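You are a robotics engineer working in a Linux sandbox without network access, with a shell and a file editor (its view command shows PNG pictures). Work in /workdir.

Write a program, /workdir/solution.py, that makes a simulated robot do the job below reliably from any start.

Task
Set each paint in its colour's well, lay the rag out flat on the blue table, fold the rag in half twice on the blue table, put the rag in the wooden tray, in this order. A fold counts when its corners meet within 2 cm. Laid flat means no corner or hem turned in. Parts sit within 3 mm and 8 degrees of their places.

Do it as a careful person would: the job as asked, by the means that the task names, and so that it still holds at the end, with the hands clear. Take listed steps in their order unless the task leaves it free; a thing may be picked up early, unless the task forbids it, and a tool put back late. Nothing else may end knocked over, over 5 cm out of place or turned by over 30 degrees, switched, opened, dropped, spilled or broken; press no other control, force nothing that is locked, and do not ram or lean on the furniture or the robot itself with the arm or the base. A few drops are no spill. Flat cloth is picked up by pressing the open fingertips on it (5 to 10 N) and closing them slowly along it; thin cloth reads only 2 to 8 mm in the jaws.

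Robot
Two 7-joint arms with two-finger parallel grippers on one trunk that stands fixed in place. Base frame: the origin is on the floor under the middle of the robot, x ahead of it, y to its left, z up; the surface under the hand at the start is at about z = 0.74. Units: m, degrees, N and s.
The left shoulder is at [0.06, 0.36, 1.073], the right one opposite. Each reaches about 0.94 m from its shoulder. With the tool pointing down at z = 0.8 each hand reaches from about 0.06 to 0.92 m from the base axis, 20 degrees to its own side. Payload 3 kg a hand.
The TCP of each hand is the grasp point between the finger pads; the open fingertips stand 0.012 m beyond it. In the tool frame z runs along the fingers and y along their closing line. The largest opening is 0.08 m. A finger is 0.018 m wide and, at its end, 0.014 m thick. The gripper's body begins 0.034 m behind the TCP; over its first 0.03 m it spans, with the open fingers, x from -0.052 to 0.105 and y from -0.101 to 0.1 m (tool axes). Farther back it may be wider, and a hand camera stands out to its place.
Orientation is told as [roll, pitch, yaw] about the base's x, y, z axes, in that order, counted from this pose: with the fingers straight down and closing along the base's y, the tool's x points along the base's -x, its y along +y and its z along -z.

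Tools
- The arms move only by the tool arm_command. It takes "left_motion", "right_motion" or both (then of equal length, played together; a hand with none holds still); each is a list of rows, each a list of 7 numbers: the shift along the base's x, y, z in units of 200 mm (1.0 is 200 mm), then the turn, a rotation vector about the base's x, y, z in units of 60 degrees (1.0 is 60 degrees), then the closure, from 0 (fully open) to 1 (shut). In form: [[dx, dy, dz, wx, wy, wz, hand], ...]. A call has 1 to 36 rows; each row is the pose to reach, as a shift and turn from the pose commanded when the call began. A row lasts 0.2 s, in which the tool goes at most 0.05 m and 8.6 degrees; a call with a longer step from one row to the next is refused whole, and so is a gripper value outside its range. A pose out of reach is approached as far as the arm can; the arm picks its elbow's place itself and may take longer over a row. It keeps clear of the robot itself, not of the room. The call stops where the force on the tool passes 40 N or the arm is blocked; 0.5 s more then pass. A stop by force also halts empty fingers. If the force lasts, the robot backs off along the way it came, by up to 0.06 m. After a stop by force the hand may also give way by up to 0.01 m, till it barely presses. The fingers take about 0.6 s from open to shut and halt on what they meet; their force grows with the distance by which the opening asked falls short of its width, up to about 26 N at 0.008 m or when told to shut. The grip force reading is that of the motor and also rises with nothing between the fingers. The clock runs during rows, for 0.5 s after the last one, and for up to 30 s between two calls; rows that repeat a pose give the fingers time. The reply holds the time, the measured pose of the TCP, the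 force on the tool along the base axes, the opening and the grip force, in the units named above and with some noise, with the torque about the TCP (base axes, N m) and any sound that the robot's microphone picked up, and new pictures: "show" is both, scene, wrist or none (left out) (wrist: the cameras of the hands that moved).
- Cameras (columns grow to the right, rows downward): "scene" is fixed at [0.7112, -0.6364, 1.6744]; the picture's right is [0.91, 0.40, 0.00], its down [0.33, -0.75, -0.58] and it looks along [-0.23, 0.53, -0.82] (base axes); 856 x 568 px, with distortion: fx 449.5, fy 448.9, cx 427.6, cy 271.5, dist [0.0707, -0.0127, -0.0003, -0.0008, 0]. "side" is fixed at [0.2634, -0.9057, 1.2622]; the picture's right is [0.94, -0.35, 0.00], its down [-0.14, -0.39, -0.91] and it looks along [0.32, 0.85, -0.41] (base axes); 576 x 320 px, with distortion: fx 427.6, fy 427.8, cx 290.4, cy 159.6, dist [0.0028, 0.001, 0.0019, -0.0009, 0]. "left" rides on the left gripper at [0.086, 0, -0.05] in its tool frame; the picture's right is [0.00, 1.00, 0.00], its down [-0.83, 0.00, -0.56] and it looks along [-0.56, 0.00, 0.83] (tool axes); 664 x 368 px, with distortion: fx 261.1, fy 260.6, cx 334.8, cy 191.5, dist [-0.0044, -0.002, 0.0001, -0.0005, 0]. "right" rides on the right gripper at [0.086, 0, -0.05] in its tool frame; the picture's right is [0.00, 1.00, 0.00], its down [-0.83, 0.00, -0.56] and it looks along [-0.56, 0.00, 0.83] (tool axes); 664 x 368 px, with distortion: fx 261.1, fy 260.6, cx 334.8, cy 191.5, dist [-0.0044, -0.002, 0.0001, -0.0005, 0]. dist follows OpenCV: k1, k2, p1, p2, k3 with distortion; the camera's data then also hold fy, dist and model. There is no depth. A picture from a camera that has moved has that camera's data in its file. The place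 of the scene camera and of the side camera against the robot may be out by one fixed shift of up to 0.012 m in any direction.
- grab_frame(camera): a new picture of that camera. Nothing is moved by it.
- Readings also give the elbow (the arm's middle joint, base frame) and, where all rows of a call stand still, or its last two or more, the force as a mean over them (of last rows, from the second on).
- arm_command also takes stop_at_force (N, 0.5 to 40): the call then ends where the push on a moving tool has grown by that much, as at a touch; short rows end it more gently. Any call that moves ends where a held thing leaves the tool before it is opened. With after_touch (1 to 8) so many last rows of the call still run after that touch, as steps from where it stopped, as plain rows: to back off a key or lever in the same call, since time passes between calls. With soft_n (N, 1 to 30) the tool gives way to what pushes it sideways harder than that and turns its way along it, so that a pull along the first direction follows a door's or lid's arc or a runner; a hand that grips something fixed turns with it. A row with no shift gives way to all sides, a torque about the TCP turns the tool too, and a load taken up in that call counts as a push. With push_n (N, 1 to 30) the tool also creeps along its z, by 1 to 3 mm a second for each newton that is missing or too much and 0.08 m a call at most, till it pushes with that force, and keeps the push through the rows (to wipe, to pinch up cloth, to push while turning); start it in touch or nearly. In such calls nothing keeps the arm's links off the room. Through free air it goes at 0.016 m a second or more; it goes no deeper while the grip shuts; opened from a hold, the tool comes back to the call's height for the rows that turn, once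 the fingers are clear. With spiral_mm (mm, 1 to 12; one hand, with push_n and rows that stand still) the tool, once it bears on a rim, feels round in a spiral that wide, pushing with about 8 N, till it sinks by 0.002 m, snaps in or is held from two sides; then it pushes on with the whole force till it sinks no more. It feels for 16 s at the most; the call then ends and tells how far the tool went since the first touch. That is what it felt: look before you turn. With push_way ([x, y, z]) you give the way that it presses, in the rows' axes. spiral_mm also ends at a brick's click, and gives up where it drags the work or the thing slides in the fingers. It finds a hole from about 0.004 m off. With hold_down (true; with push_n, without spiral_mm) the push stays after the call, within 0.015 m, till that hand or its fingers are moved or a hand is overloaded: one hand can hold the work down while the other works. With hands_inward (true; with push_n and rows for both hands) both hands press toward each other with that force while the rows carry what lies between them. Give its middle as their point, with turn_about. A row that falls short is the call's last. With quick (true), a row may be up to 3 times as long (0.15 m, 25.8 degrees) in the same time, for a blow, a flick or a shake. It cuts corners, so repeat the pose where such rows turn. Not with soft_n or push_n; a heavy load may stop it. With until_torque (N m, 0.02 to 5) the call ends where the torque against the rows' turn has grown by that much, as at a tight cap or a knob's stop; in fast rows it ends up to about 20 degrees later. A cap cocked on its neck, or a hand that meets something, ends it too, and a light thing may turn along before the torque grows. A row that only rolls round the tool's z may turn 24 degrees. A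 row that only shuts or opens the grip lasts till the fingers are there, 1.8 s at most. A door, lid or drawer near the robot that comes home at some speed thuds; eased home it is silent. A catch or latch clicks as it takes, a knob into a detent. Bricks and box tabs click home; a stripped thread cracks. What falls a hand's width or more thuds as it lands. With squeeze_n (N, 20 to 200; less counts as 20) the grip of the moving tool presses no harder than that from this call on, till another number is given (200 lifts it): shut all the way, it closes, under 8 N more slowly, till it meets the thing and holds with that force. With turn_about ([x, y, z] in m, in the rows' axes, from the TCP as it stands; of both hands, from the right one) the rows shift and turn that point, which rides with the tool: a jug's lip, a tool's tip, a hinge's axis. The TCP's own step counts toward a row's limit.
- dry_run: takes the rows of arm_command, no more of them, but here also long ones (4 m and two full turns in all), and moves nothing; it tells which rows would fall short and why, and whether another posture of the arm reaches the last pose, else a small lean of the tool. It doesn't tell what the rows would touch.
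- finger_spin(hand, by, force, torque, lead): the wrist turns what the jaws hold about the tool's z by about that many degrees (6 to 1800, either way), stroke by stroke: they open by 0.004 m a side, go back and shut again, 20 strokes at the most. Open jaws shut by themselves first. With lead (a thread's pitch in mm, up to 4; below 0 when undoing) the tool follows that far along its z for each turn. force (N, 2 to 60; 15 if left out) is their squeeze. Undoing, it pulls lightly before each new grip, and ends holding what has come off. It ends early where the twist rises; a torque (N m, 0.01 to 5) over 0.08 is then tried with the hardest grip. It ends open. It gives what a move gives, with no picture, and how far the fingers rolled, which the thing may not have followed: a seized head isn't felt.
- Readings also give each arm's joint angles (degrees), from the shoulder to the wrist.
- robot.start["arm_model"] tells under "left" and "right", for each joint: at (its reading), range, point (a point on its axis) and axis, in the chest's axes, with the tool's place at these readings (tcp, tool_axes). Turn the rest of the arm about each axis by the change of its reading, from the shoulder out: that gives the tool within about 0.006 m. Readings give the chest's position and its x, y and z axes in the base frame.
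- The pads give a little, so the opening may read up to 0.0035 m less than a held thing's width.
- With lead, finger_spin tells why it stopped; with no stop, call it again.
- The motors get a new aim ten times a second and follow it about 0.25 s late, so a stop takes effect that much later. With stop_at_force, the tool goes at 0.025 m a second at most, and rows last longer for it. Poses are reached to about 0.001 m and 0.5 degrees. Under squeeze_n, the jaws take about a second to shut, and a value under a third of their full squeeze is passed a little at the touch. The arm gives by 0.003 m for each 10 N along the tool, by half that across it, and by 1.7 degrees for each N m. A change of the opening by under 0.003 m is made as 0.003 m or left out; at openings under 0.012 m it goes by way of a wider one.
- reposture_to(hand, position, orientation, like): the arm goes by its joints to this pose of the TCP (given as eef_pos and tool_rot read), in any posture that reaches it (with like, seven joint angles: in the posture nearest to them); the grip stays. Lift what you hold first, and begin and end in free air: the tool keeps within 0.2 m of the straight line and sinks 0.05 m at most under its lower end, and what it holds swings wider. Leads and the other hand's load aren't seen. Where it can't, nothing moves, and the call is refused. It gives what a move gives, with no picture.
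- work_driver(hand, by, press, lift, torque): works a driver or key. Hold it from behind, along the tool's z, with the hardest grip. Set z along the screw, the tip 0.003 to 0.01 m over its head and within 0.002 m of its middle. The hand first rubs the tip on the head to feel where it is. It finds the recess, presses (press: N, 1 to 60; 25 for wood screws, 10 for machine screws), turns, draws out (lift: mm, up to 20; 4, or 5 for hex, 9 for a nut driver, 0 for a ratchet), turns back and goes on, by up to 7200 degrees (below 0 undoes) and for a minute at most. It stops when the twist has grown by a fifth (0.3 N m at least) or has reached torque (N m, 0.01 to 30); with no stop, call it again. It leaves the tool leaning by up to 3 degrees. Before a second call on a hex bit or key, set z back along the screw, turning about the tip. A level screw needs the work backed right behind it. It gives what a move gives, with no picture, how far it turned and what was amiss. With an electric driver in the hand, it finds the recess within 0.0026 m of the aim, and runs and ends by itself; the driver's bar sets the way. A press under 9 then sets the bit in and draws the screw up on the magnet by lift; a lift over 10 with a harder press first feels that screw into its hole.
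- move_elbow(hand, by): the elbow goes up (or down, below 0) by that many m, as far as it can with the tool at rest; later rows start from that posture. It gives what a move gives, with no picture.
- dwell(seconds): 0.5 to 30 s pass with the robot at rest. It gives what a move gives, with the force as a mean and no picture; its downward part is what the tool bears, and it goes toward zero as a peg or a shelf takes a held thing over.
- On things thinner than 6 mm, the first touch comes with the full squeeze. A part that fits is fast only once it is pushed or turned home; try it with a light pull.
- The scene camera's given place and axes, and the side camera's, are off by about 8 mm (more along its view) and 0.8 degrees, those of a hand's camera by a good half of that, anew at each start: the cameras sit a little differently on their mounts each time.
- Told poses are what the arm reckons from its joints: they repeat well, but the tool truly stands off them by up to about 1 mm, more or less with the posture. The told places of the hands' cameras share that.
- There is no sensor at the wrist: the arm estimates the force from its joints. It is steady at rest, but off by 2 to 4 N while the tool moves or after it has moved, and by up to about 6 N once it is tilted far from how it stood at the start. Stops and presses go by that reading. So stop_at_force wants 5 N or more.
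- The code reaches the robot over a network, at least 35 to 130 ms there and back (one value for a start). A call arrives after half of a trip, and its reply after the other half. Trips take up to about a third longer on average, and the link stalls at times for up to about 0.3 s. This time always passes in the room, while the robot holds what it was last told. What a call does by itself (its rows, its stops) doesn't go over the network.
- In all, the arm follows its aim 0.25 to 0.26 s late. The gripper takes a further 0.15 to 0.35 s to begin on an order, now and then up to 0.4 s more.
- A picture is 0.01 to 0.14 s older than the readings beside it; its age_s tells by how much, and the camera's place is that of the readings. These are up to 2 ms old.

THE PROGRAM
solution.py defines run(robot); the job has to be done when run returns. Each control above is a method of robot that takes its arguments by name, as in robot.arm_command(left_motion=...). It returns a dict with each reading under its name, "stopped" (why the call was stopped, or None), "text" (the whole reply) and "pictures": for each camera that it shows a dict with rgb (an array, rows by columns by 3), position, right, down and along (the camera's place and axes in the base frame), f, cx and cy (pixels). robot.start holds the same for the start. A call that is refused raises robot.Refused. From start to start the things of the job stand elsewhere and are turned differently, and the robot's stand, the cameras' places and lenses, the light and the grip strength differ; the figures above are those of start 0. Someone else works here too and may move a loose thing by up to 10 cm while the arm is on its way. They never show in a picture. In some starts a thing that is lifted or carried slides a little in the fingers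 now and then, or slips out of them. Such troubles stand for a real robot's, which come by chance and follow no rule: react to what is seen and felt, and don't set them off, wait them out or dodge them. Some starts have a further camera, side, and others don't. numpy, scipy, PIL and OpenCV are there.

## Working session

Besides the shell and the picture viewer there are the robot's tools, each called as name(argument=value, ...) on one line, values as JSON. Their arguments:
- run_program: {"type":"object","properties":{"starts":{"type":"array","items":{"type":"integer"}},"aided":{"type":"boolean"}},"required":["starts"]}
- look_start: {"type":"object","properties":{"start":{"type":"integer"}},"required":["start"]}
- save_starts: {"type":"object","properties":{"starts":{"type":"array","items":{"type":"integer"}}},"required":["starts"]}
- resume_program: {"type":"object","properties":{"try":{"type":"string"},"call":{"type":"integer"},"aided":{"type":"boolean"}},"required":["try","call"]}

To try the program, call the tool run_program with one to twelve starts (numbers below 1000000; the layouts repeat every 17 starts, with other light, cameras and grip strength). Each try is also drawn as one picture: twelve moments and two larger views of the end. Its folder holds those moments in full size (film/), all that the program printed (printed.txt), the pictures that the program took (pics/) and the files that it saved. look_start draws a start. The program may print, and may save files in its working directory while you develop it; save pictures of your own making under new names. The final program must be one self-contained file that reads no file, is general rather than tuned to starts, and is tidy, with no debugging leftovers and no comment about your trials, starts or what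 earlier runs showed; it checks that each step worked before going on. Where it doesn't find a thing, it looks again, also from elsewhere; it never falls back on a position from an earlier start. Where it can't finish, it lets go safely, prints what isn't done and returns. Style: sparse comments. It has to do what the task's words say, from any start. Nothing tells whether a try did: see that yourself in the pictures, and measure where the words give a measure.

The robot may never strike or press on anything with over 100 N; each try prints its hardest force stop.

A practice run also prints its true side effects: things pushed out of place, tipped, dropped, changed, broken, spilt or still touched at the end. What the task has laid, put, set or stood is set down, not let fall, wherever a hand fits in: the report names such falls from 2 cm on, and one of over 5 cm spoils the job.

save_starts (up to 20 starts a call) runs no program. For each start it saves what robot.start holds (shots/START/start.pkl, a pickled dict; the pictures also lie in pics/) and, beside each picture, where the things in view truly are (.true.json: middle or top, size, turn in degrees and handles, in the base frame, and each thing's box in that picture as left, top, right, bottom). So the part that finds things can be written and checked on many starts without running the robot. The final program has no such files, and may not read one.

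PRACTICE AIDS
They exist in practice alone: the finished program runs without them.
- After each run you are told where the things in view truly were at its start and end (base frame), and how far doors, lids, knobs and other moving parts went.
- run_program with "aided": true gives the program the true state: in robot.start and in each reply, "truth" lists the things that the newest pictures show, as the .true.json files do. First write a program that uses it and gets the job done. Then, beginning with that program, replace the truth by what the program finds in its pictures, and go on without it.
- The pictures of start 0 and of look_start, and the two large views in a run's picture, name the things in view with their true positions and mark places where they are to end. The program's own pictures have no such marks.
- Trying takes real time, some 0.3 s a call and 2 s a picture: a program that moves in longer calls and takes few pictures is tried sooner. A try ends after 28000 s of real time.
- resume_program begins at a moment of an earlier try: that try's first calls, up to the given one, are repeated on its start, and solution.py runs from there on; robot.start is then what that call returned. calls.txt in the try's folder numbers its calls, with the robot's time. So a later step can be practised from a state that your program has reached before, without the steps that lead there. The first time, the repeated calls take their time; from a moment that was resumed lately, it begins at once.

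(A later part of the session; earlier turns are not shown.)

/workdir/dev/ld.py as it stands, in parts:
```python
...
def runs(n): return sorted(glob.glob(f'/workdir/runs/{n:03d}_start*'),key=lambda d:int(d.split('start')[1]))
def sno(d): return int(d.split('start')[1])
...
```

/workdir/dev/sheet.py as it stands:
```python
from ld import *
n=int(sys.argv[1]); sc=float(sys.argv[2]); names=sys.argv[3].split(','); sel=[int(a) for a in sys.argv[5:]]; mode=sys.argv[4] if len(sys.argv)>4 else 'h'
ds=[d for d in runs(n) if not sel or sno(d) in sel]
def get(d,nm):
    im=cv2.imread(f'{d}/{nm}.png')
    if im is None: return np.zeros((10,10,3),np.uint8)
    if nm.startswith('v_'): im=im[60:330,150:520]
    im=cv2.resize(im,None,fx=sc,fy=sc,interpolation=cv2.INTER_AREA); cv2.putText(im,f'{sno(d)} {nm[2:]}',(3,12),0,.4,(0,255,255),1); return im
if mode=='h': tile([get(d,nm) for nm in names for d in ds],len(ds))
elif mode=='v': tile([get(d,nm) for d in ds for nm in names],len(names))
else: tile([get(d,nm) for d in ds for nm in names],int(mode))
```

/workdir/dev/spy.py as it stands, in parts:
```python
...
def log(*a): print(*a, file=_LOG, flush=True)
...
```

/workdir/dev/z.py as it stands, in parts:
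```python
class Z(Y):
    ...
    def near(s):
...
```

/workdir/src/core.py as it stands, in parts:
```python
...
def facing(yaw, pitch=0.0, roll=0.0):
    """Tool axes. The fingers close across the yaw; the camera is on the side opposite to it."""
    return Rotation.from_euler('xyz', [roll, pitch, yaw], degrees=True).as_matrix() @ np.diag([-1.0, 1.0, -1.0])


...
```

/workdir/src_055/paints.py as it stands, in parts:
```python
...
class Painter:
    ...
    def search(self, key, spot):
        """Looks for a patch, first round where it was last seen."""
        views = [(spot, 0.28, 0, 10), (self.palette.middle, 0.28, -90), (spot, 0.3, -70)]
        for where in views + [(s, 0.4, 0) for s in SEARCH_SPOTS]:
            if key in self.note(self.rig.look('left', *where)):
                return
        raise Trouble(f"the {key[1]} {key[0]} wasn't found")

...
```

View /workdir/dev/a.png

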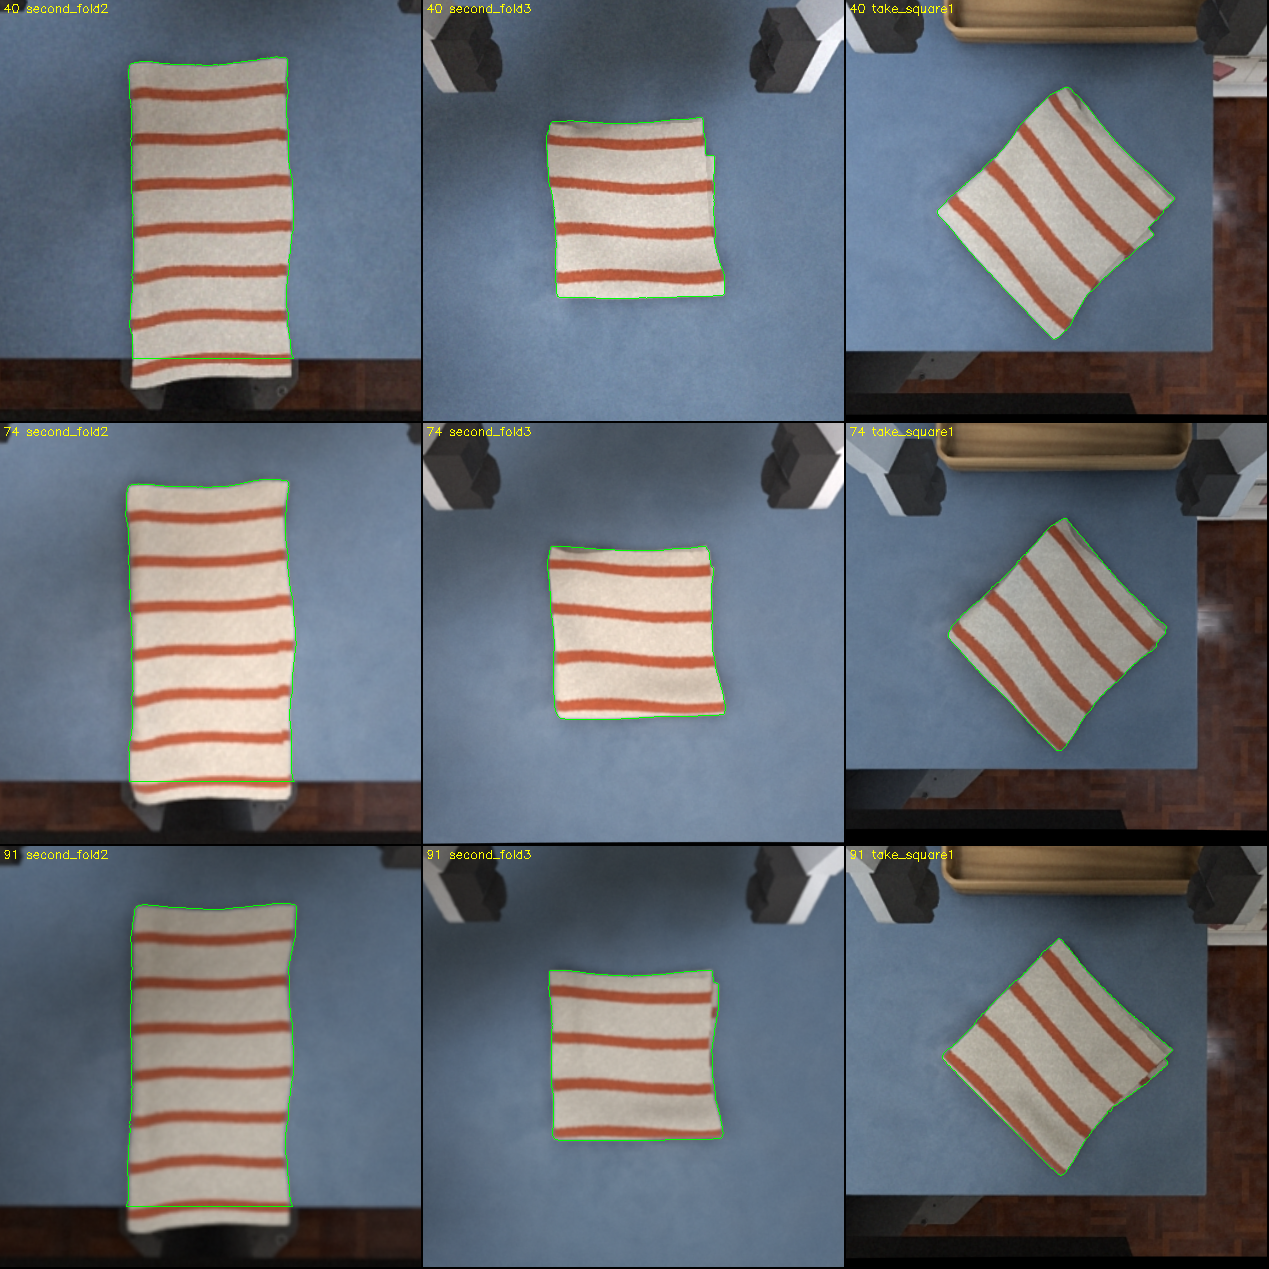

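```bash
cd /workdir/dev && cat ld.py && cat > f3.py <<'EOF'
from ld import *
import re
def nums(l,k): return np.array(re.search(' '+k+r' \[(.*?)\]',l)[1].split(),float)
def P(l): return np.array([nums(l,'u'),nums(l,'v'),nums(l,'z')]).T
def H(L,i,h):
    l=next(l for l in L[i::-1] if l.startswith('    '+h+' [')); a=re.findall(r'\[(.*?)\]',l); p,r=[np.array(x.split(','),float) for x in a[:2]]
    ax=facing(r[2],r[1],r[0]); return (p+0.012*ax[:,2])*1000,float(re.search('gap=(\S+)',l)[1])*1000
f=lambda a:','.join('%3d'%round(x) for x in a)
F=sys.argv[1]; name={'1':'first_fold','2':'second_fold'}[F]; rows=[]
for r in sys.argv[2:]:
  for d in runs(int(r)):
    L=open(d+'/log.txt').read().split('\n')
    try:
        i=next(i for i,l in enumerate(L) if l.startswith('UV shut_'+name) and 'True' in L[i-2]+L[i-1])
        j=next(j for j in range(i,len(L)) if L[j].startswith('N far')); k=next(k for k in range(j,len(L)) if L[k].startswith('UV '+name))
    except StopIteration: continue
    if 'turn_over False' in ''.join(L[i:k]): continue
    edge=float(next(l for l in L if l.startswith('N table')).split()[2]); low=int([l for l in L[:i] if l.startswith('N low')][-1].split()[2])
    A=P([l for l in L[:i] if l.startswith('UV '+name)][-1]); B=P(L[i]); C=P(L[k]); fe=np.array(re.findall(r'-?\d+',L[j]),float)
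    t,g=H(L,i,'r'); gl=H(L,i,'l')[1]; e=H(L,j+3,'r')[0]; t-=[edge,0,740]; e-=[edge,0,740]
    o=np.argsort(A[:,0]); near=o[:2]; far=o[2:]
    if F=='1': near=near[np.argsort(A[near,1])]; far=far[np.argsort(A[far,1])]
    else: near=[1,2]; far=[3,0]
    print(r,'%3d'%sno(d),'low',low,'oh',int(fe[-1]),'true',f(-A[near,0]),'gap %.1f %.1f'%(g,gl),'tip',f(t[[0,2]]),'held x',f(B[near,0]-t[0]),'z',f(B[near,2]-t[2]),'| far seen-true',f([fe[-3 if F=='2' else -4]-C[far[0],0]]),'| land-tip',f(C[near,0]-e[0]),'d',f(C[near,0]-C[far[0] if F=='2' else far,0]),'dy',f(C[near,1]-C[far[0] if F=='2' else far,1]))
EOF
python f3.py 2 59 61 63 | sort -k4,4n
```

```text
import glob,json,cv2,numpy as np,sys,os
sys.path.insert(0,'/workdir/dev')
def src(*names):
    g={}
    for n in names: exec(open(f'/workdir/src/{n}.py').read(),g)
    return g
def pics(d,cam='left',start=False):
    out=[]
    for f in sorted(glob.glob(f'{d}/pics/*_{cam}.png')):
        if '/000_' in f and not start: continue
        p=json.load(open(f[:-3]+'json')); p['rgb']=cv2.imread(f)[...,::-1].copy(); p['file']=f; out.append(p)
    return out
def tile(ims,cols,name='/workdir/dev/a.png'):
    W=max(i.shape[1] for i in ims);H=max(i.shape[0] for i in ims)
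    ims=[cv2.copyMakeBorder(i,0,H-i.shape[0]+2,0,W-i.shape[1]+2,0) for i in ims]
    while len(ims)%cols: ims.append(ims[0]*0)
    cv2.imwrite(name,np.vstack([np.hstack(ims[i:i+cols]) for i in range(0,len(ims),cols)]))
def runs(n): return sorted(glob.glob(f'/workdir/runs/{n:03d}_start*'),key=lambda d:int(d.split('start')[1]))
def sno(d): return int(d.split('start')[1])
def truth0(s):
    d=json.load(open(f'/workdir/shots/{s%17}/pics/000_scene.true.json')); d=[v for v in d.values() if isinstance(v,list) and v and isinstance(v[0],dict)][0]
    return {a['name']:a for a in d}/workdir/dev/f3.py:7: SyntaxWarning: invalid escape sequence '\S'
  ax=facing(r[2],r[1],r[0]); return (p+0.012*ax[:,2])*1000,float(re.search('gap=(\S+)',l)[1])*1000
Traceback (most recent call last):
<unknown>:1: SyntaxWarning: invalid escape sequence '\S'
  File "/workdir/dev/f3.py", line 20, in <module>
    t,g=H(L,i,'r'); gl=H(L,i,'l')[1]; e=H(L,j+3,'r')[0]; t-=[edge,0,740]; e-=[edge,0,740]
        ~^^^^^^^^^
  File "/workdir/dev/f3.py", line 7, in H
    ax=facing(r[2],r[1],r[0]); return (p+0.012*ax[:,2])*1000,float(re.search('gap=(\S+)',l)[1])*1000
       ^^^^^^
NameError: name 'facing' is not defined
```

```bash
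cd /workdir/dev && sed -i "s/^import re/import re\nfacing=src('core')['facing']/; s/re.search('gap/re.search(r'gap/" f3.py && python f3.py 2 59 61 63 | sort -k4,4n
```

```text
63  91 low 17 oh 18 true  16, 15 gap 2.6 2.7 tip  10, 20 held x  -8, -6 z  14,  9 | far seen-true   2 | land-tip  31, 23 d  16,  8 dy   0,  2
59 210 low 18 oh 16 true  17, 18 gap 2.4 2.8 tip  10, 20 held x  -8, -7 z  14, 10 | far seen-true  -3 | land-tip  27, 20 d   2, -5 dy   1, -2
59 227 low 18 oh 17 true  14, 18 gap 2.2 2.6 tip   9, 20 held x  -5, -5 z  11, 10 | far seen-true  -1 | land-tip  21, 19 d  -3, -5 dy   2, -2
59 244 low 18 oh 18 true  18, 18 gap 2.3 2.0 tip  10, 20 held x  -8, -4 z  13,  6 | far seen-true   1 | land-tip  27, 19 d   4, -4 dy  14,  5
59 261 low 18 oh 18 true  16, 18 gap 1.6 2.7 tip  10, 20 held x  -7,  0 z  12, -4 | far seen-true   0 | land-tip  21, 12 d  -2,-11 dy   3,  0
61   6 low 18 oh 17 true  17, 18 gap 2.6 2.9 tip   9, 20 held x  -8, -6 z  15, 11 | far seen-true  -2 | land-tip  30, 22 d   5, -3 dy   1,  1
61  23 low 18 oh 16 true  18, 18 gap 2.1 2.6 tip  10, 20 held x  -6, -2 z  12,  3 | far seen-true   2 | land-tip  26, 15 d   6, -5 dy  13,  1
61  57 low 18 oh 16 true  18, 17 gap 2.5 2.5 tip  10, 20 held x  -8, -5 z  14,  7 | far seen-true  -1 | land-tip  27, 18 d   4, -5 dy   6,  2
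63  40 low 18 oh 15 true  17, 19 gap 2.6 4.7 tip  10, 20 held x -11, -9 z  19, 14 | far seen-true   1 | land-tip  56, 50 d  42, 36 dy   9, 11
63  74 low 18 oh 17 true  19, 17 gap 2.6 3.7 tip   9, 21 held x  -8, -7 z  16, 12 | far seen-true   0 | land-tip  37, 32 d  20, 15 dy   2,  0
59 205 low 34 oh 17 true  18, 17 gap 2.7 2.7 tip   8, 17 held x -14,-12 z  14, 11 | far seen-true   1 | land-tip  33, 29 d   8,  4 dy   2,  2
63 222 low 34 oh 17 true  19, 18 gap 2.7 2.7 tip   9, 17 held x -16,-13 z  15, 11 | far seen-true  -2 | land-tip  34, 29 d   8,  3 dy   5,  3
59 204 low 42 oh 21 true  19, 20 gap 2.6 2.6 tip   9, 16 held x -16,-15 z  16, 14 | far seen-true  -1 | land-tip  31, 29 d   0, -2 dy  -1,  0
59 206 low 42 oh 19 true  19, 19 gap 2.8 2.8 tip   8, 16 held x -14,-13 z  14, 12 | far seen-true   3 | land-tip  30, 27 d   3,  0 dy  -1, -3
59 207 low 42 oh 18 true  19, 21 gap 2.6 2.6 tip   8, 17 held x -14,-14 z  13, 12 | far seen-true   0 | land-tip  30, 28 d   3,  1 dy   2,  0
59 208 low 42 oh 15 true  18, 20 gap 2.9 2.9 tip   8, 17 held x -14,-14 z  13, 12 | far seen-true   1 | land-tip  28, 26 d   5,  3 dy   0, -2
59 209 low 42 oh 17 true  20, 19 gap 2.7 2.9 tip   8, 16 held x -16,-13 z  17, 13 | far seen-true   0 | land-tip  36, 28 d  10,  2 dy   2, -2
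59 211 low 42 oh 17 true  18, 16 gap 2.7 2.7 tip   8, 16 held x -15,-11 z  15, 11 | far seen-true  -4 | land-tip  34, 29 d   3, -2 dy   0, -3
59 212 low 42 oh 15 true  20, 16 gap 2.5 2.8 tip   8, 16 held x -16,-12 z  16, 11 | far seen-true   2 | land-tip  42, 36 d  19, 13 dy  15, 12
61 213 low 42 oh 16 true  18, 18 gap 2.7 2.9 tip   8, 17 held x -14,-12 z  14, 11 | far seen-true  -2 | land-tip  34, 29 d   6,  1 dy  -1, -1
61 214 low 42 oh 17 true  15, 18 gap 2.6 2.7 tip   8, 16 held x -11,-13 z  12, 12 | far seen-true  -2 | land-tip  27, 26 d  -1, -2 dy   0, -4
61 215 low 42 oh 18 true  19, 19 gap 2.8 2.8 tip   8, 16 held x -15,-13 z  15, 12 | far seen-true  -2 | land-tip  34, 30 d   3, -1 dy  -4, -7
61 216 low 42 oh 19 true  20, 22 gap 2.8 2.8 tip   8, 16 held x -14,-14 z  15, 14 | far seen-true   1 | land-tip  29, 27 d   1, -1 dy  -3, -5
61 217 low 42 oh 17 true  18, 16 gap 2.7 2.7 tip   8, 16 held x -13,-10 z  14, 10 | far seen-true  -1 | land-tip  31, 27 d   4,  0 dy   4,  3
61 218 low 42 oh 18 true  18, 19 gap 2.8 2.8 tip   8, 17 held x -14,-13 z  14, 12 | far seen-true   2 | land-tip  33, 29 d   9,  5 dy   1,  0
61 219 low 42 oh 18 true  17, 18 gap 2.7 2.9 tip   8, 16 held x -14,-13 z  15, 13 | far seen-true   0 | land-tip  31, 28 d   2, -1 dy  -1, -2
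61 220 low 42 oh 18 true  17, 19 gap 2.7 2.9 tip   8, 16 held x -13,-12 z  13, 12 | far seen-true   3 | land-tip  31, 29 d   5,  3 dy   0,  0
63 212 low 42 oh 16 true  17, 16 gap 2.8 2.8 tip   8, 16 held x -14,-12 z  14, 11 | far seen-true  -1 | land-tip  35, 30 d  12,  7 dy   3,  4
63 223 low 42 oh 17 true  20, 20 gap 2.6 2.6 tip   8, 16 held x -15,-14 z  15, 13 | far seen-true   4 | land-tip  30, 27 d   9,  6 dy  -3, -5
63 224 low 42 oh 17 true  20, 19 gap 2.9 2.9 tip   8, 15 held x -16,-14 z  17, 14 | far seen-true  -2 | land-tip  36, 31 d   8,  3 dy  -1, -3
63 225 low 42 oh 19 true  19, 21 gap 2.7 2.7 tip   8, 16 held x -14,-13 z  15, 13 | far seen-true   2 | land-tip  30, 27 d   7,  4 dy   1,  1
63 226 low 42 oh 18 true  21, 21 gap 2.7 2.7 tip   8, 17 held x -17,-13 z  16, 11 | far seen-true   6 | land-tip  38, 30 d  18, 10 dy   2,  2
63 228 low 42 oh 15 true  15, 15 gap 2.6 2.9 tip   8, 16 held x -13,-11 z  14, 11 | far seen-true   0 | land-tip  32, 28 d  10,  6 dy   4,  2
63 229 low 42 oh 17 true  18, 16 gap 2.8 2.8 tip   9, 16 held x -14,-12 z  15, 11 | far seen-true  -1 | land-tip  32, 28 d   7,  3 dy   3,  3
```

```bash
cd /workdir; awk '/>> first_fold/{f=1} f' runs/063_start221/log.txt | grep -E '^(N |UV|SEE|TROUBLE|    STOP|    TEXT|TRAY)' | grep -v 'changed by as much' | cut -c1-200 | head -70
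```

```text
    TEXT left hand out of reach, approached as far as the arm can: row 1
    TEXT right hand out of reach, approached as far as the arm can: row 1
SEE first_fold1 u [  1   2 306 295] v [ 162 -161 -149  169] size [309 329] angle 0.3 area 0.931
UV first_fold1 u [-19 -12 306 296] v [ 160 -158 -149  169] z [-9  4  1  1] max 449 top 7 open 1.0
N first_fold False
SEE draw_on_table3 u [  3   4 306 296] v [ 161 -159 -148  169] size [308 329] angle 0.0 area 0.929
UV draw_on_table3 u [-19 -12 306 296] v [ 160 -158 -149  169] z [-9  4  1  1] max 449 top 7 open 1.0
SEE draw_on_table4 u [ 56  64 382 369] v [ 158 -156 -149  171] size [327 327] angle 1.6 area 0.962
UV draw_on_table4 u [ 55  64 381 370] v [ 159 -156 -149  170] z [1 4 2 1] max 448 top 9 open 0.99
    TEXT left hand out of reach, approached as far as the arm can: row 1
    TEXT right hand out of reach, approached as far as the arm can: row 1
SEE lay_flat4 u [ 20  18 336 337] v [ 167 -153 -154  164] size [329 325] angle -0.2 area 0.97
UV lay_flat4 u [ 19  18 336 337] v [ 167 -152 -154  163] z [1 4 1 1] max 451 top 7 open 1.0
    TEXT left hand out of reach, approached as far as the arm can: row 1
    TEXT right hand out of reach, approached as far as the arm can: row 1
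SEE lay_flat5 u [ 20  18 335 338] v [ 167 -151 -154  165] size [329 325] angle 0.0 area 0.97
UV lay_flat5 u [ 20  19 335 338] v [ 167 -151 -154  165] z [1 4 2 1] max 449 top 8 open 1.0
    TEXT left hand out of reach, approached as far as the arm can: row 1
    TEXT right hand out of reach, approached as far as the arm can: row 1
SEE lay_flat6 u [ 20  18 336 337] v [ 168 -151 -155  165] size [329 325] angle -0.2 area 0.971
UV lay_flat6 u [ 20  19 336 338] v [ 168 -151 -155  165] z [1 4 1 1] max 451 top 7 open 1.0
N dent 1
N lay_flat None
    TEXT left hand out of reach, approached as far as the arm can: row 1
    TEXT right hand out of reach, approached as far as the arm can: row 1
SEE first_fold2 u [  2   3 306 296] v [ 166 -154 -146  173] size [310 329] angle 0.7 area 0.932
UV first_fold2 u [-19 -12 306 296] v [ 164 -154 -147  173] z [-8  4  1  1] max 449 top 7 open 1.0
N align [-3  4]
N low 42
N shut_first_fold1 True 0.0019 0.0019
UV shut_first_fold1 u [-19   2 306 296] v [ 159 -153 -147  173] z [12 23  1  1] max 446 top 23 open 0.99
N far [array([295, 172]), array([ 307, -144])] [21 12]
N turn_over True
SEE first_fold3 u [139 150 307 297] v [ 165 -157 -146  173] size [170 327] angle 1.5 area 0.503
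UV first_fold3 u [296 305 307 297] v [ 172 -144 -146  173] z [8 3 1 1] max 319 top 18 open 0.53
N first_fold True
SEE second_fold1 u [ 24  39 357 345] v [ 72 -86 -69  89] size [328 170] angle 2.5 area 0.5
UV second_fold1 u [354  40  38 355] v [-68 -82 -85 -69] z [8 3 1 1] max 317 top 17 open 0.52
SEE second_fold2 u [  1   1 301 297] v [ 77 -89 -84  74] size [301 169] angle -0.4 area 0.466
UV second_fold2 u [299 -17 -19 300] v [-83 -82 -85 -84] z [ 8 -2 -6  1] max 319 top 17 open 0.52
N low 30
N shut_second_fold1 True 0.0028 0.0025
UV shut_second_fold1 u [299  -4  -3 300] v [-83 -78 -81 -84] z [ 8 31 30  1] max 305 top 33 open 0.51
    TEXT left hand out of reach, approached as far as the arm can: row 3 (row 3: the arm would meet the other arm; short by 0.011 m and 3.0 degrees)
    TEXT left hand out of reach, approached as far as the arm can: row 1 (row 1: the arm would meet the other arm; short by 0.023 m and 0.0 degrees)
    STOP stopped (left hand): the force on the tool passed its limit at 40 N (the readings are from after the stop); the commanded pose is now the measured one
    TEXT stopped (left hand): the force on the tool passed its limit at 40 N (the readings are from after the stop); the commanded pose is now the measured one
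N turn_over False
N second_fold False
SEE draw_on_table5 u [  1   2 294 291] v [ 77 -87 -88  71] size [296 171] angle -1.0 area 0.455
UV draw_on_table5 u [292 -18 -24 292] v [-87 -82 -83 -88] z [ 8 -4 -9  1] max 316 top 17 open 0.51
SEE draw_on_table6 u [ 51  53 373 371] v [ 74 -83 -90  71] size [325 170] angle -1.2 area 0.501
UV draw_on_table6 u [369  60  53 370] v [-88 -82 -83 -89] z [8 3 1 1] max 317 top 17 open 0.52
    TEXT left hand out of reach, approached as far as the arm can: row 1
    TEXT right hand out of reach, approached as far as the arm can: row 1
    STOP stopped in row 6 (left hand): the held thing left the tool; the commanded pose is now the measured one
    STOP stopped in row 18 (left hand): the held thing left the tool; the commanded pose is now the measured one
SEE draw_on_table7 u [ 51 124 379 373] v [  -2 -204 -138 -106] size [358 184] angle -18.4 area 0.346
UV draw_on_table7 u [208  70 126 384] v [-159    9 -205 -130] z [1 1 5 1] max 343 top 51 open 0.36
SEE draw_near1 u [ 53 128 338 315] v [  -4 -209 -163  -92] size [265 223] angle 11.7 area 0.33
UV draw_near1 u [204  72 131 340] v [-157    6 -210 -158] z [1 1 1 1] max 314 top 46 open 0.35
    TEXT left hand out of reach, approached as far as the arm can: row 1
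    TEXT right hand out of reach, approached as far as the arm can: row 1
    STOP stopped in row 2 (left hand): the arm was blocked (arm near the other arm); the commanded pose is now the measured one
    TEXT left hand out of reach, approached as far as the arm can: row 1 (row 1: the arm would meet the other arm; short by 0.011 m and 0.0 degrees)
TROUBLE the fingertips met something above the table
TRAY [ 559 -370] -90 (array([3, 1]), 0.0)
TRAY [552 -74] -62 (array([2, 3]), -0.2)
N time 649.6 358 1170
```

```bash
cd /workdir && awk '/N low 30/{f=1} f' runs/063_start221/log.txt | cut -c1-200 | head -44; awk '/>> second_fold/{f=1} f' runs/063_start221/log.txt | cut -c1-220 | sed -n '/>> scoop/,/N low/p' | head -20; awk '/>> first_fold/{f=1} f' runs/063_start221/log.txt | cut -c1-200 | head -36
```

```text
N low 30
#283 t=501.7 (3s) 7 
    l [0.343, 0.049, 0.8097] [30.9, -10.5, -96.2] F=[0.0, 0.2, -1.2] gap=0.0778 gf=0.1 q=[25, 14, 18, 148, -130, 19, 76]
    r [0.3439, -0.0755, 0.8093] [-30.5, -10.5, 95.9] F=[-0.4, 2.1, 1.7] gap=0.0781 gf=0.1 q=[123, 36, -57, 146, 152, 9, -167]
#284 t=503.8 (3s) 8 
    l [0.3648, 0.0488, 0.738] [30.5, -10.1, -96.2] F=[-1.3, 0.6, -2.3] gap=0.0778 gf=0.0 q=[15, 31, 26, 141, -138, 29, 77]
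    r [0.3641, -0.0762, 0.7369] [-30.5, -10.6, 96.0] F=[-1.1, 2.3, 0.6] gap=0.0781 gf=0.1 q=[120, 56, -51, 141, 151, 22, -153]
#285 pic left
#286 pic right
#287 t=506.8 (8s) 7 
    l [0.3448, 0.0477, 0.7663] [42.6, -9.2, -98.0] F=[-0.7, 0.1, -1.4] gap=0.0198 gf=0.2 q=[-3, 32, 48, 151, -137, 51, 72]
    r [0.3459, -0.0762, 0.7663] [-42.9, -8.5, 98.2] F=[1.5, 1.9, 0.7] gap=0.0201 gf=0.0 q=[138, 66, -55, 144, 163, 17, -151]
#288 pic left
#289 pic right
#290 t=509.2 (6s) 2 squeeze_n=26
    l [0.3449, 0.0478, 0.7661] [42.7, -9.2, -98.0] F=[-0.7, 0.0, -1.6] gap=0.0028 gf=22.4 q=[-3, 32, 48, 151, -137, 52, 72]
    r [0.346, -0.0762, 0.7663] [-42.8, -8.5, 98.2] F=[1.6, 2.1, 0.8] gap=0.0025 gf=24.9 q=[137, 66, -55, 144, 163, 17, -151]
N shut_second_fold1 True 0.0028 0.0025
#291 pic scene
UV shut_second_fold1 u [299  -4  -3 300] v [-83 -78 -81 -84] z [ 8 31 30  1] max 305 top 33 open 0.51
>> turn_over from second_fold
#292 t=511.4 (7s) 7 
    l [0.3552, 0.0487, 0.8063] [38.6, -9.2, -97.6] F=[-0.9, -0.6, -1.7] gap=0.0028 gf=22.5 q=[-40, 62, 73, 156, -137, 68, 39]
    r [0.3619, -0.0765, 0.8142] [-36.2, -9.7, 96.9] F=[-1.1, 2.5, 1.1] gap=0.0025 gf=25.1 q=[134, 52, -62, 148, 144, 17, -147]
    TEXT left hand out of reach, approached as far as the arm can: row 3 (row 3: the arm would meet the other arm; short by 0.011 m and 3.0 degrees)
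#293 t=513.5 (5s) 2 stop_at_force=6
    l [0.3556, 0.0477, 0.7786] [38.6, -9.4, -97.6] F=[-0.8, -2.8, -0.1] gap=0.0028 gf=22.6 q=[-36, 64, 67, 154, -141, 68, 42]
    STOP stopped in row 2 (left hand): the force on the tool changed by as much as was asked; the commanded pose now lies on the row's line, as far along as the tool got
#294 t=516.2 (8s) 2 stop_at_force=6
    r [0.3618, -0.0748, 0.771] [-36.2, -9.7, 96.8] F=[1.0, 3.3, 1.3] gap=0.0025 gf=25.3 q=[130, 59, -56, 144, 152, 20, -149]
    STOP stopped in row 2 (right hand): the force on the tool changed by as much as was asked; the commanded pose now lies on the row's line, as far along as the tool got
#295 t=518.1 (4s) 3 
    l [0.3558, 0.048, 0.7784] [38.6, -9.3, -97.6] F=[-0.7, -0.3, -1.0] gap=0.0397 gf=0.1 q=[-36, 63, 67, 154, -141, 68, 42]
#296 t=518.9 (2s) 5 
    l [0.3557, 0.0481, 0.78] [38.6, -9.3, -97.6] F=[-0.4, -0.3, -0.9] gap=0.0397 gf=0.0 q=[-36, 63, 68, 154, -141, 68, 41]
    TEXT left hand out of reach, approached as far as the arm can: row 1 (row 1: the arm would meet the other arm; short by 0.023 m and 0.0 degrees)
#297 t=520.9 (4s) 3 
    r [0.3618, -0.0748, 0.771] [-36.2, -9.7, 96.9] F=[1.2, 3.4, 1.4] gap=0.0397 gf=0.1 q=[130, 59, -56, 144, 152, 20, -149]
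#298 t=522.6 (4s) 6 
    r [0.362, -0.0753, 0.8992] [-36.1, -9.7, 96.9] F=[-0.7, 1.7, 0.6] gap=0.0397 gf=0.1 q=[144, 34, -77, 150, 131, 3, -148]
#299 t=523.9 (3s) reposture_to hand=left position=[0.45, 0.42, 1.0] orientation=[0.0, 0.0, -59.99999999999999] like=[-5, -15, 0, 145, 0, 50, -60]
    l [0.3551, 0.0769, 0.7636] [35.4, -0.6, -99.0] F=[-2.0, 0.4, -2.8] gap=0.0397 gf=0.1 q=[-35, 59, 66, 154, -134, 68, 35]
    STOP stopped (left hand): the force on the tool passed its limit at 40 N (the readings are from after the stop); the commanded pose is now the measured one
    TEXT stopped (left hand): the force on the tool passed its limit at 40 N (the readings are from after the stop); the commanded pose is now the measured one
>> scoop from second_fold
#281 t=492.8 (4s) 13 
    l [0.6033, 0.0976, 0.9118] [-0.2, -11.8, -89.8] F=[-1.5, 0.5, -1.0] gap=0.067 gf=0.1 q=[6, 20, 18, 119, 8, 37, -73]
    r [0.6034, -0.1271, 0.9128] [-0.1, -11.7, 90.1] F=[-1.6, 2.7, 0.9] gap=0.0651 gf=0.0 q=[68, 27, -48, 119, 44, 47, -99]
#282 t=497.8 (4s) reposture_to hand=left position=[0.5850346661613933, 0.09856184651584739, 0.9116343813969189] orientation=[45.63291501733729, -8.454025238749885, -98.54758579690693] like=[30, 15, 15, 130, -140, 25, 70]
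    l [0.5855, 0.098, 0.9114] [45.5, -8.5, -98.5] F=[-1.0, -0.6, -2.8] gap=0.067 gf=0.1 q=[16, 18, 7, 123, -140, 9, 65]
N low 30
>> first_fold from fold_and_stow
#171 t=292.2 (3s) 12 
    l [0.4426, 0.1792, 0.86] [0.0, 0.3, -89.8] F=[-0.9, 0.3, -0.8] gap=0.0 gf=21.0 q=[12, 4, 12, 152, -3, 24, -62]
    r [0.4353, -0.1641, 0.8597] [0.0, 0.2, 89.6] F=[-0.1, 1.8, 0.4] gap=0.0 gf=28.1 q=[22, 4, 5, 152, -1, 24, -61]
#172 t=293.1 (1s) move_elbow hand=left by=0.2
    l [0.4426, 0.1792, 0.86] [0.0, 0.3, -89.8] F=[-0.8, 0.3, -0.8] gap=0.0 gf=21.7 q=[12, 4, 12, 152, -3, 24, -62]
    TEXT left hand out of reach, approached as far as the arm can: row 1
#173 t=293.9 (1s) move_elbow hand=right by=0.2
    r [0.4353, -0.1641, 0.8596] [0.0, 0.2, 89.6] F=[-0.1, 1.8, 0.4] gap=0.0 gf=28.1 q=[22, 4, 5, 152, -1, 24, -61]
    TEXT right hand out of reach, approached as far as the arm can: row 1
#174 t=295.4 (2s) 4 
    l [0.4428, 0.1503, 0.7746] [0.1, -0.4, -89.9] F=[-0.1, 0.0, -0.2] gap=0.0 gf=21.9 q=[18, 21, 8, 147, -12, 12, -52]
    r [0.4357, -0.1331, 0.7758] [0.0, -0.3, 90.1] F=[0.9, 0.5, 0.8] gap=0.0 gf=27.5 q=[28, 20, 3, 147, -3, 12, -57]
#175 t=297.2 (2s) 1 stop_at_force=6
    l [0.4436, 0.1497, 0.754] [-0.2, -0.1, -90.3] F=[0.8, 1.5, -0.2] gap=0.0 gf=21.7 q=[20, 25, 6, 146, -14, 10, -51]
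    STOP stopped in row 1 (left hand): the force on the tool changed by as much as was asked; the commanded pose now lies on the row's line, as far along as the tool got
#176 t=299.0 (4s) 1 stop_at_force=6
    r [0.4356, -0.1336, 0.7537] [0.0, -0.3, 90.1] F=[0.0, 0.0, 5.0] gap=0.0 gf=27.9 q=[28, 25, 2, 146, -4, 9, -56]
    STOP stopped in row 1 (right hand): the force on the tool changed by as much as was asked; the commanded pose now lies on the row's line, as far along as the tool got
#177 t=300.0 (2s) 2 push_n=4
    l [0.4435, 0.1496, 0.7538] [-0.1, -0.1, -90.3] F=[-1.3, 1.8, 8.2] gap=0.0 gf=21.4 q=[20, 25, 6, 146, -14, 10, -51]
    r [0.4356, -0.1336, 0.754] [0.0, -0.3, 90.1] F=[-0.2, -0.3, 3.6] gap=0.0 gf=27.7 q=[28, 24, 2, 146, -4, 9, -56]
#178 t=302.0 (6s) 7 push_n=4
    l [0.3741, 0.1446, 0.7541] [0.0, -0.2, -90.3] F=[2.0, 1.0, 4.8] gap=0.0 gf=21.4 q=[28, 21, 3, 156, -16, 4, -44]
    r [0.3724, -0.1376, 0.7541] [0.0, -0.2, 90.1] F=[1.3, 0.1, 4.4] gap=0.0 gf=28.4 q=[33, 21, 1, 156, -5, 3, -51]
#179 t=304.1 (3s) 4 
    l [0.3728, 0.1456, 0.8111] [-0.2, -0.1, -90.3] F=[-0.4, 1.0, -2.3] gap=0.0 gf=21.0 q=[19, 8, 14, 159, -8, 13, -50]
    r [0.3723, -0.1365, 0.8113] [0.0, -0.3, 90.1] F=[0.0, 0.8, 0.1] gap=0.0 gf=28.4 q=[30, 8, 5, 158, -2, 13, -53]
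>> look from first_fold
#180 t=306.6 (2s) 10 
    r [0.4494, -0.4203, 0.9999] [-0.1, 0.0, 60.1] F=[-1.5, 0.7, 0.7] gap=0.0 gf=28.6 q=[5, -22, -14, 152, -7, 49, -64]
#181 t=310.0 (3s) 14 
    l [0.5727, 0.0045, 1.1111] [0.1, 33.9, 0.1] F=[-1.3, 0.8, -1.5] gap=0.08 gf=0.0 q=[21, 37, 12, 59, 11, 114, 35]
#182 pic left
SEE first_fold1 u [  1   2 306 295] v [ 162 -161 -149  169] size [309 329] angle 0.3 area 0.931
UV first_fold1 u [-19 -12 306 296] v [ 160 -158 -149  169] z [-9  4  1  1] max 449 top 7 open 1.0
```

```bash
cd /workdir/dev && python sheet.py 63 1 t_lay_flat3,t_first_fold1,t_lay_flat6,t_first_fold2,t_first_fold3,t_draw_on_table7 3 221
```

```text
(no output)
```

View /workdir/dev/a.png

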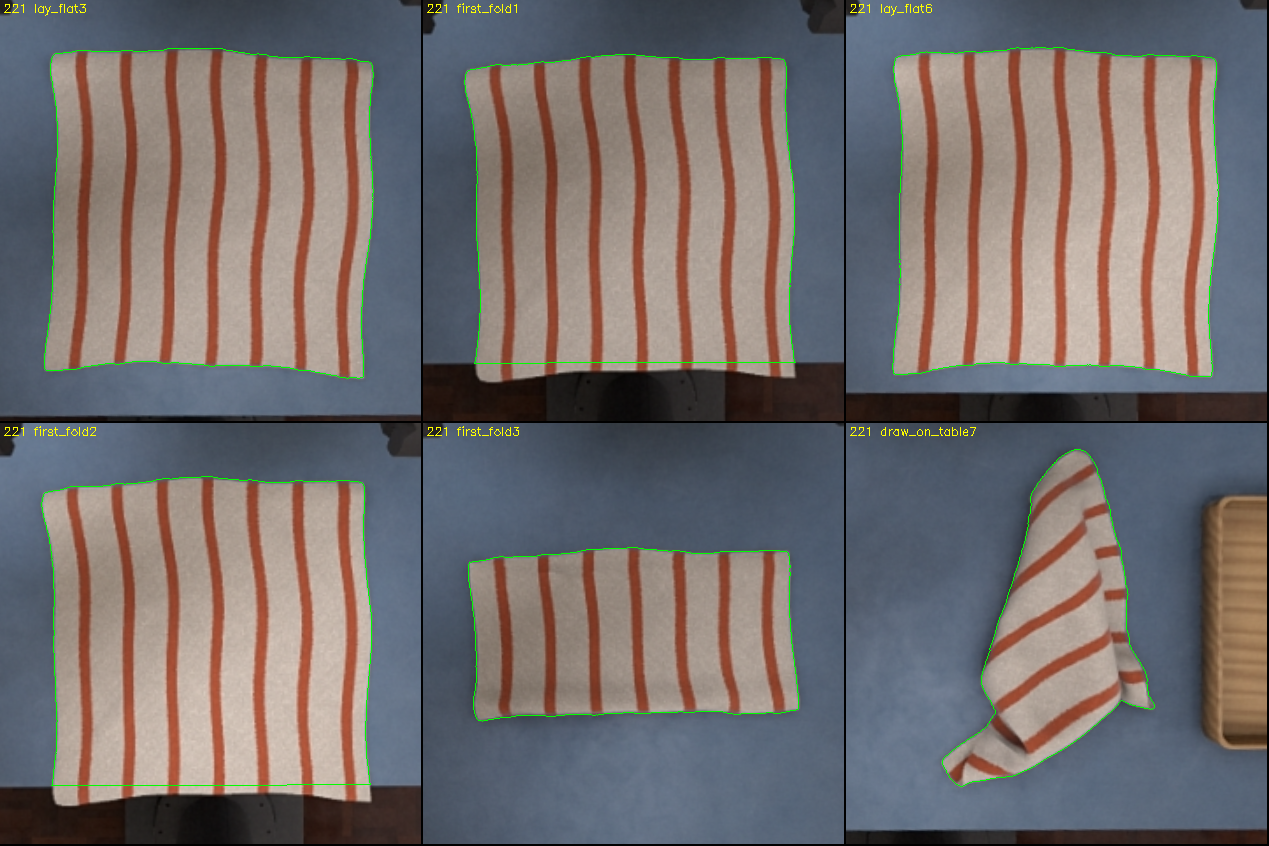

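```bash
cd /workdir/dev && cat > ev.py <<'EOF'
from ld import *
import re,collections
for r in sys.argv[1:]:
  for d in runs(int(r)):
    L=open(d+'/log.txt').read().split('\n'); ctx='paints'; out=[]
    for i,l in enumerate(L):
        if l.startswith('>>'): ctx=l[3:].replace(' from ','<')
        if 'left the tool' in l and 'STOP' in l: out.append('SLIP '+ctx)
        if 'passed its limit' in l and 'STOP' in l or 'was blocked' in l and 'STOP' in l: out.append('BLOCK '+ctx)
        if 'REFUSED' in l: out.append('REF '+ctx)
        if 'TEXT' in l and 'short by' in l: out.append('SHORT '+ctx+' '+re.search(r': ([^:;]*);',l)[1][:28])
        if l.startswith('>> scoop'):
            j=next((j for j in range(i,len(L)) if L[j].startswith(('N low','TROUBLE'))),len(L)); n=sum('reposture' in x for x in L[i:j])
            if n<(1 if 'take' in l else 2): out.append('NOREPOST '+ctx)
        if re.match(r'N \w+ False',l) or l.startswith('TROUBLE'): out.append(l[:60])
    print(r,sno(d),'; '.join(out)[:330])
EOF
python ev.py 57 58 59 61 63; for s in 222 224 228 91; do grep -A3 '>> scoop' ../runs/063_start$s/log.txt | grep -o '^    . \|q=.*' | paste -sd' '; done
```

```text
57 2 
57 3 
57 4 
57 6 
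57 7 
57 9 
57 10 
57 12 
57 14 
57 16 
57 23 N first_fold False; SHORT scoop<first_fold the arm would meet the robot; SHORT scoop<first_fold the arm would meet the robot; SHORT scoop<first_fold the arm would meet the robot; N first_fold False; TROUBLE the rag didn't come through the folds and the carryi
57 40 
58 1 
58 3 
58 6 N shut_first_fold1 False 0.0797 0.0797; N first_fold False; N shut_first_fold2 False 0.08 0.08; N first_fold False; BLOCK look<draw_on_table; N shut_first_fold3 False 0.08 0.079; N first_fold False; TROUBLE the rag didn't come through the folds and the carryi
58 8 
58 11 
58 15 
58 16 
58 23 N shut_first_fold1 False 0.0796 0.08; N first_fold False; N shut_first_fold2 False 0.08 0.08; N first_fold False; BLOCK look<lay_flat; N shut_first_fold3 False 0.0799 0.08; N first_fold False; TROUBLE the rag didn't come through the folds and the carryi
58 40 N shut_first_fold1 False 0.0801 0.0788; N first_fold False; BLOCK look<draw_on_table; N shut_first_fold2 False 0.0801 0.0801; N first_fold False; N shut_first_fold3 False 0.079 0.0801; N first_fold False; TROUBLE the rag didn't come through the folds and the carryi
58 57 N in_tray False [157 244]; TROUBLE the rag doesn't lie folded inside the tray
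58 74 SLIP look<draw_on_table
58 91 N shut_first_fold1 False 0.0796 0.0794; N first_fold False; N first_fold False; BLOCK first_fold<fold_and_stow; N first_fold False; TROUBLE the rag didn't come through the folds and the carryi
59 204 
59 205 
59 206 
59 207 
59 208 
59 209 
59 210 
59 211 
59 212 SLIP look<draw_on_table
59 227 
59 244 
59 261 
61 6 
61 23 
61 40 SLIP look<draw_on_table; SHORT look<first_fold joint 5, 6 at its end (1 is ; SHORT look<first_fold joint 5, 6 at its end (1 is ; SHORT look<first_fold joint 5, 6 at its end (1 is ; SHORT look<first_fold joint 5, 6 at its end (1 is ; SHORT look<first_fold joint 5, 6 at its end (1 is ; SHORT look<first_fold joint 5, 6 at its end (
61 57 
61 213 
61 214 
61 215 
61 216 
61 217 
61 218 
61 219 SLIP look<draw_near
61 220 
63 40 N take_square False; SHORT look<draw_on_table the arm would meet the robot; SHORT look<draw_near joint 5, 6 at its end (1 is ; SHORT look<draw_near the arm would meet the other; TROUBLE the rag wasn't found
63 74 
63 91 
63 212 
63 221 N first_fold False; NOREPOST scoop<second_fold; SHORT turn_over<second_fold the arm would meet the other; SHORT turn_over<second_fold the arm would meet the other; BLOCK turn_over<second_fold; N turn_over False; N second_fold False; SLIP look<draw_on_table; SLIP look<draw_on_table; BLOCK look<draw_near; SHORT look<draw_near the 
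63 222 
63 223 
63 224 
63 225 
63 226 
63 228 
63 229 SLIP look<draw_on_table
    l  q=[12, 17, 6, 122, -2, 42, -70]     r  q=[-3, 17, 20, 123, -9, 41, -67]     l  q=[16, 20, 8, 119, 14, 38, -77]     r  q=[145, -33, -122, 120, -26, 40, -53]     r  q=[14, 21, 12, 115, -6, 44, -60]
    l  q=[18, 17, 0, 122, 0, 41, -71]     r  q=[-8, 17, 24, 123, -11, 42, -66]     l  q=[0, 21, 24, 119, 4, 37, -71]     r  q=[46, 20, -25, 120, 31, 41, -91]     r  q=[5, 22, 22, 115, -12, 44, -56]
    l  q=[22, 18, 0, 120, 0, 42, -69]     r  q=[-14, 17, 28, 124, -11, 41, -68]     l  q=[3, 23, 24, 117, 4, 37, -68]     r  q=[64, 25, -48, 121, 43, 46, -101]     r  q=[9, 20, 14, 118, -6, 44, -62]
    l  q=[68, 26, -51, 121, 28, 46, -91]     r  q=[-15, 19, 33, 122, -15, 42, -62]     l  q=[32, 20, -8, 118, 22, 39, -82]     r  q=[138, -41, -114, 119, -38, 44, -45]     r  q=[-64, -15, 50, 157, 20, 34, -32]
```

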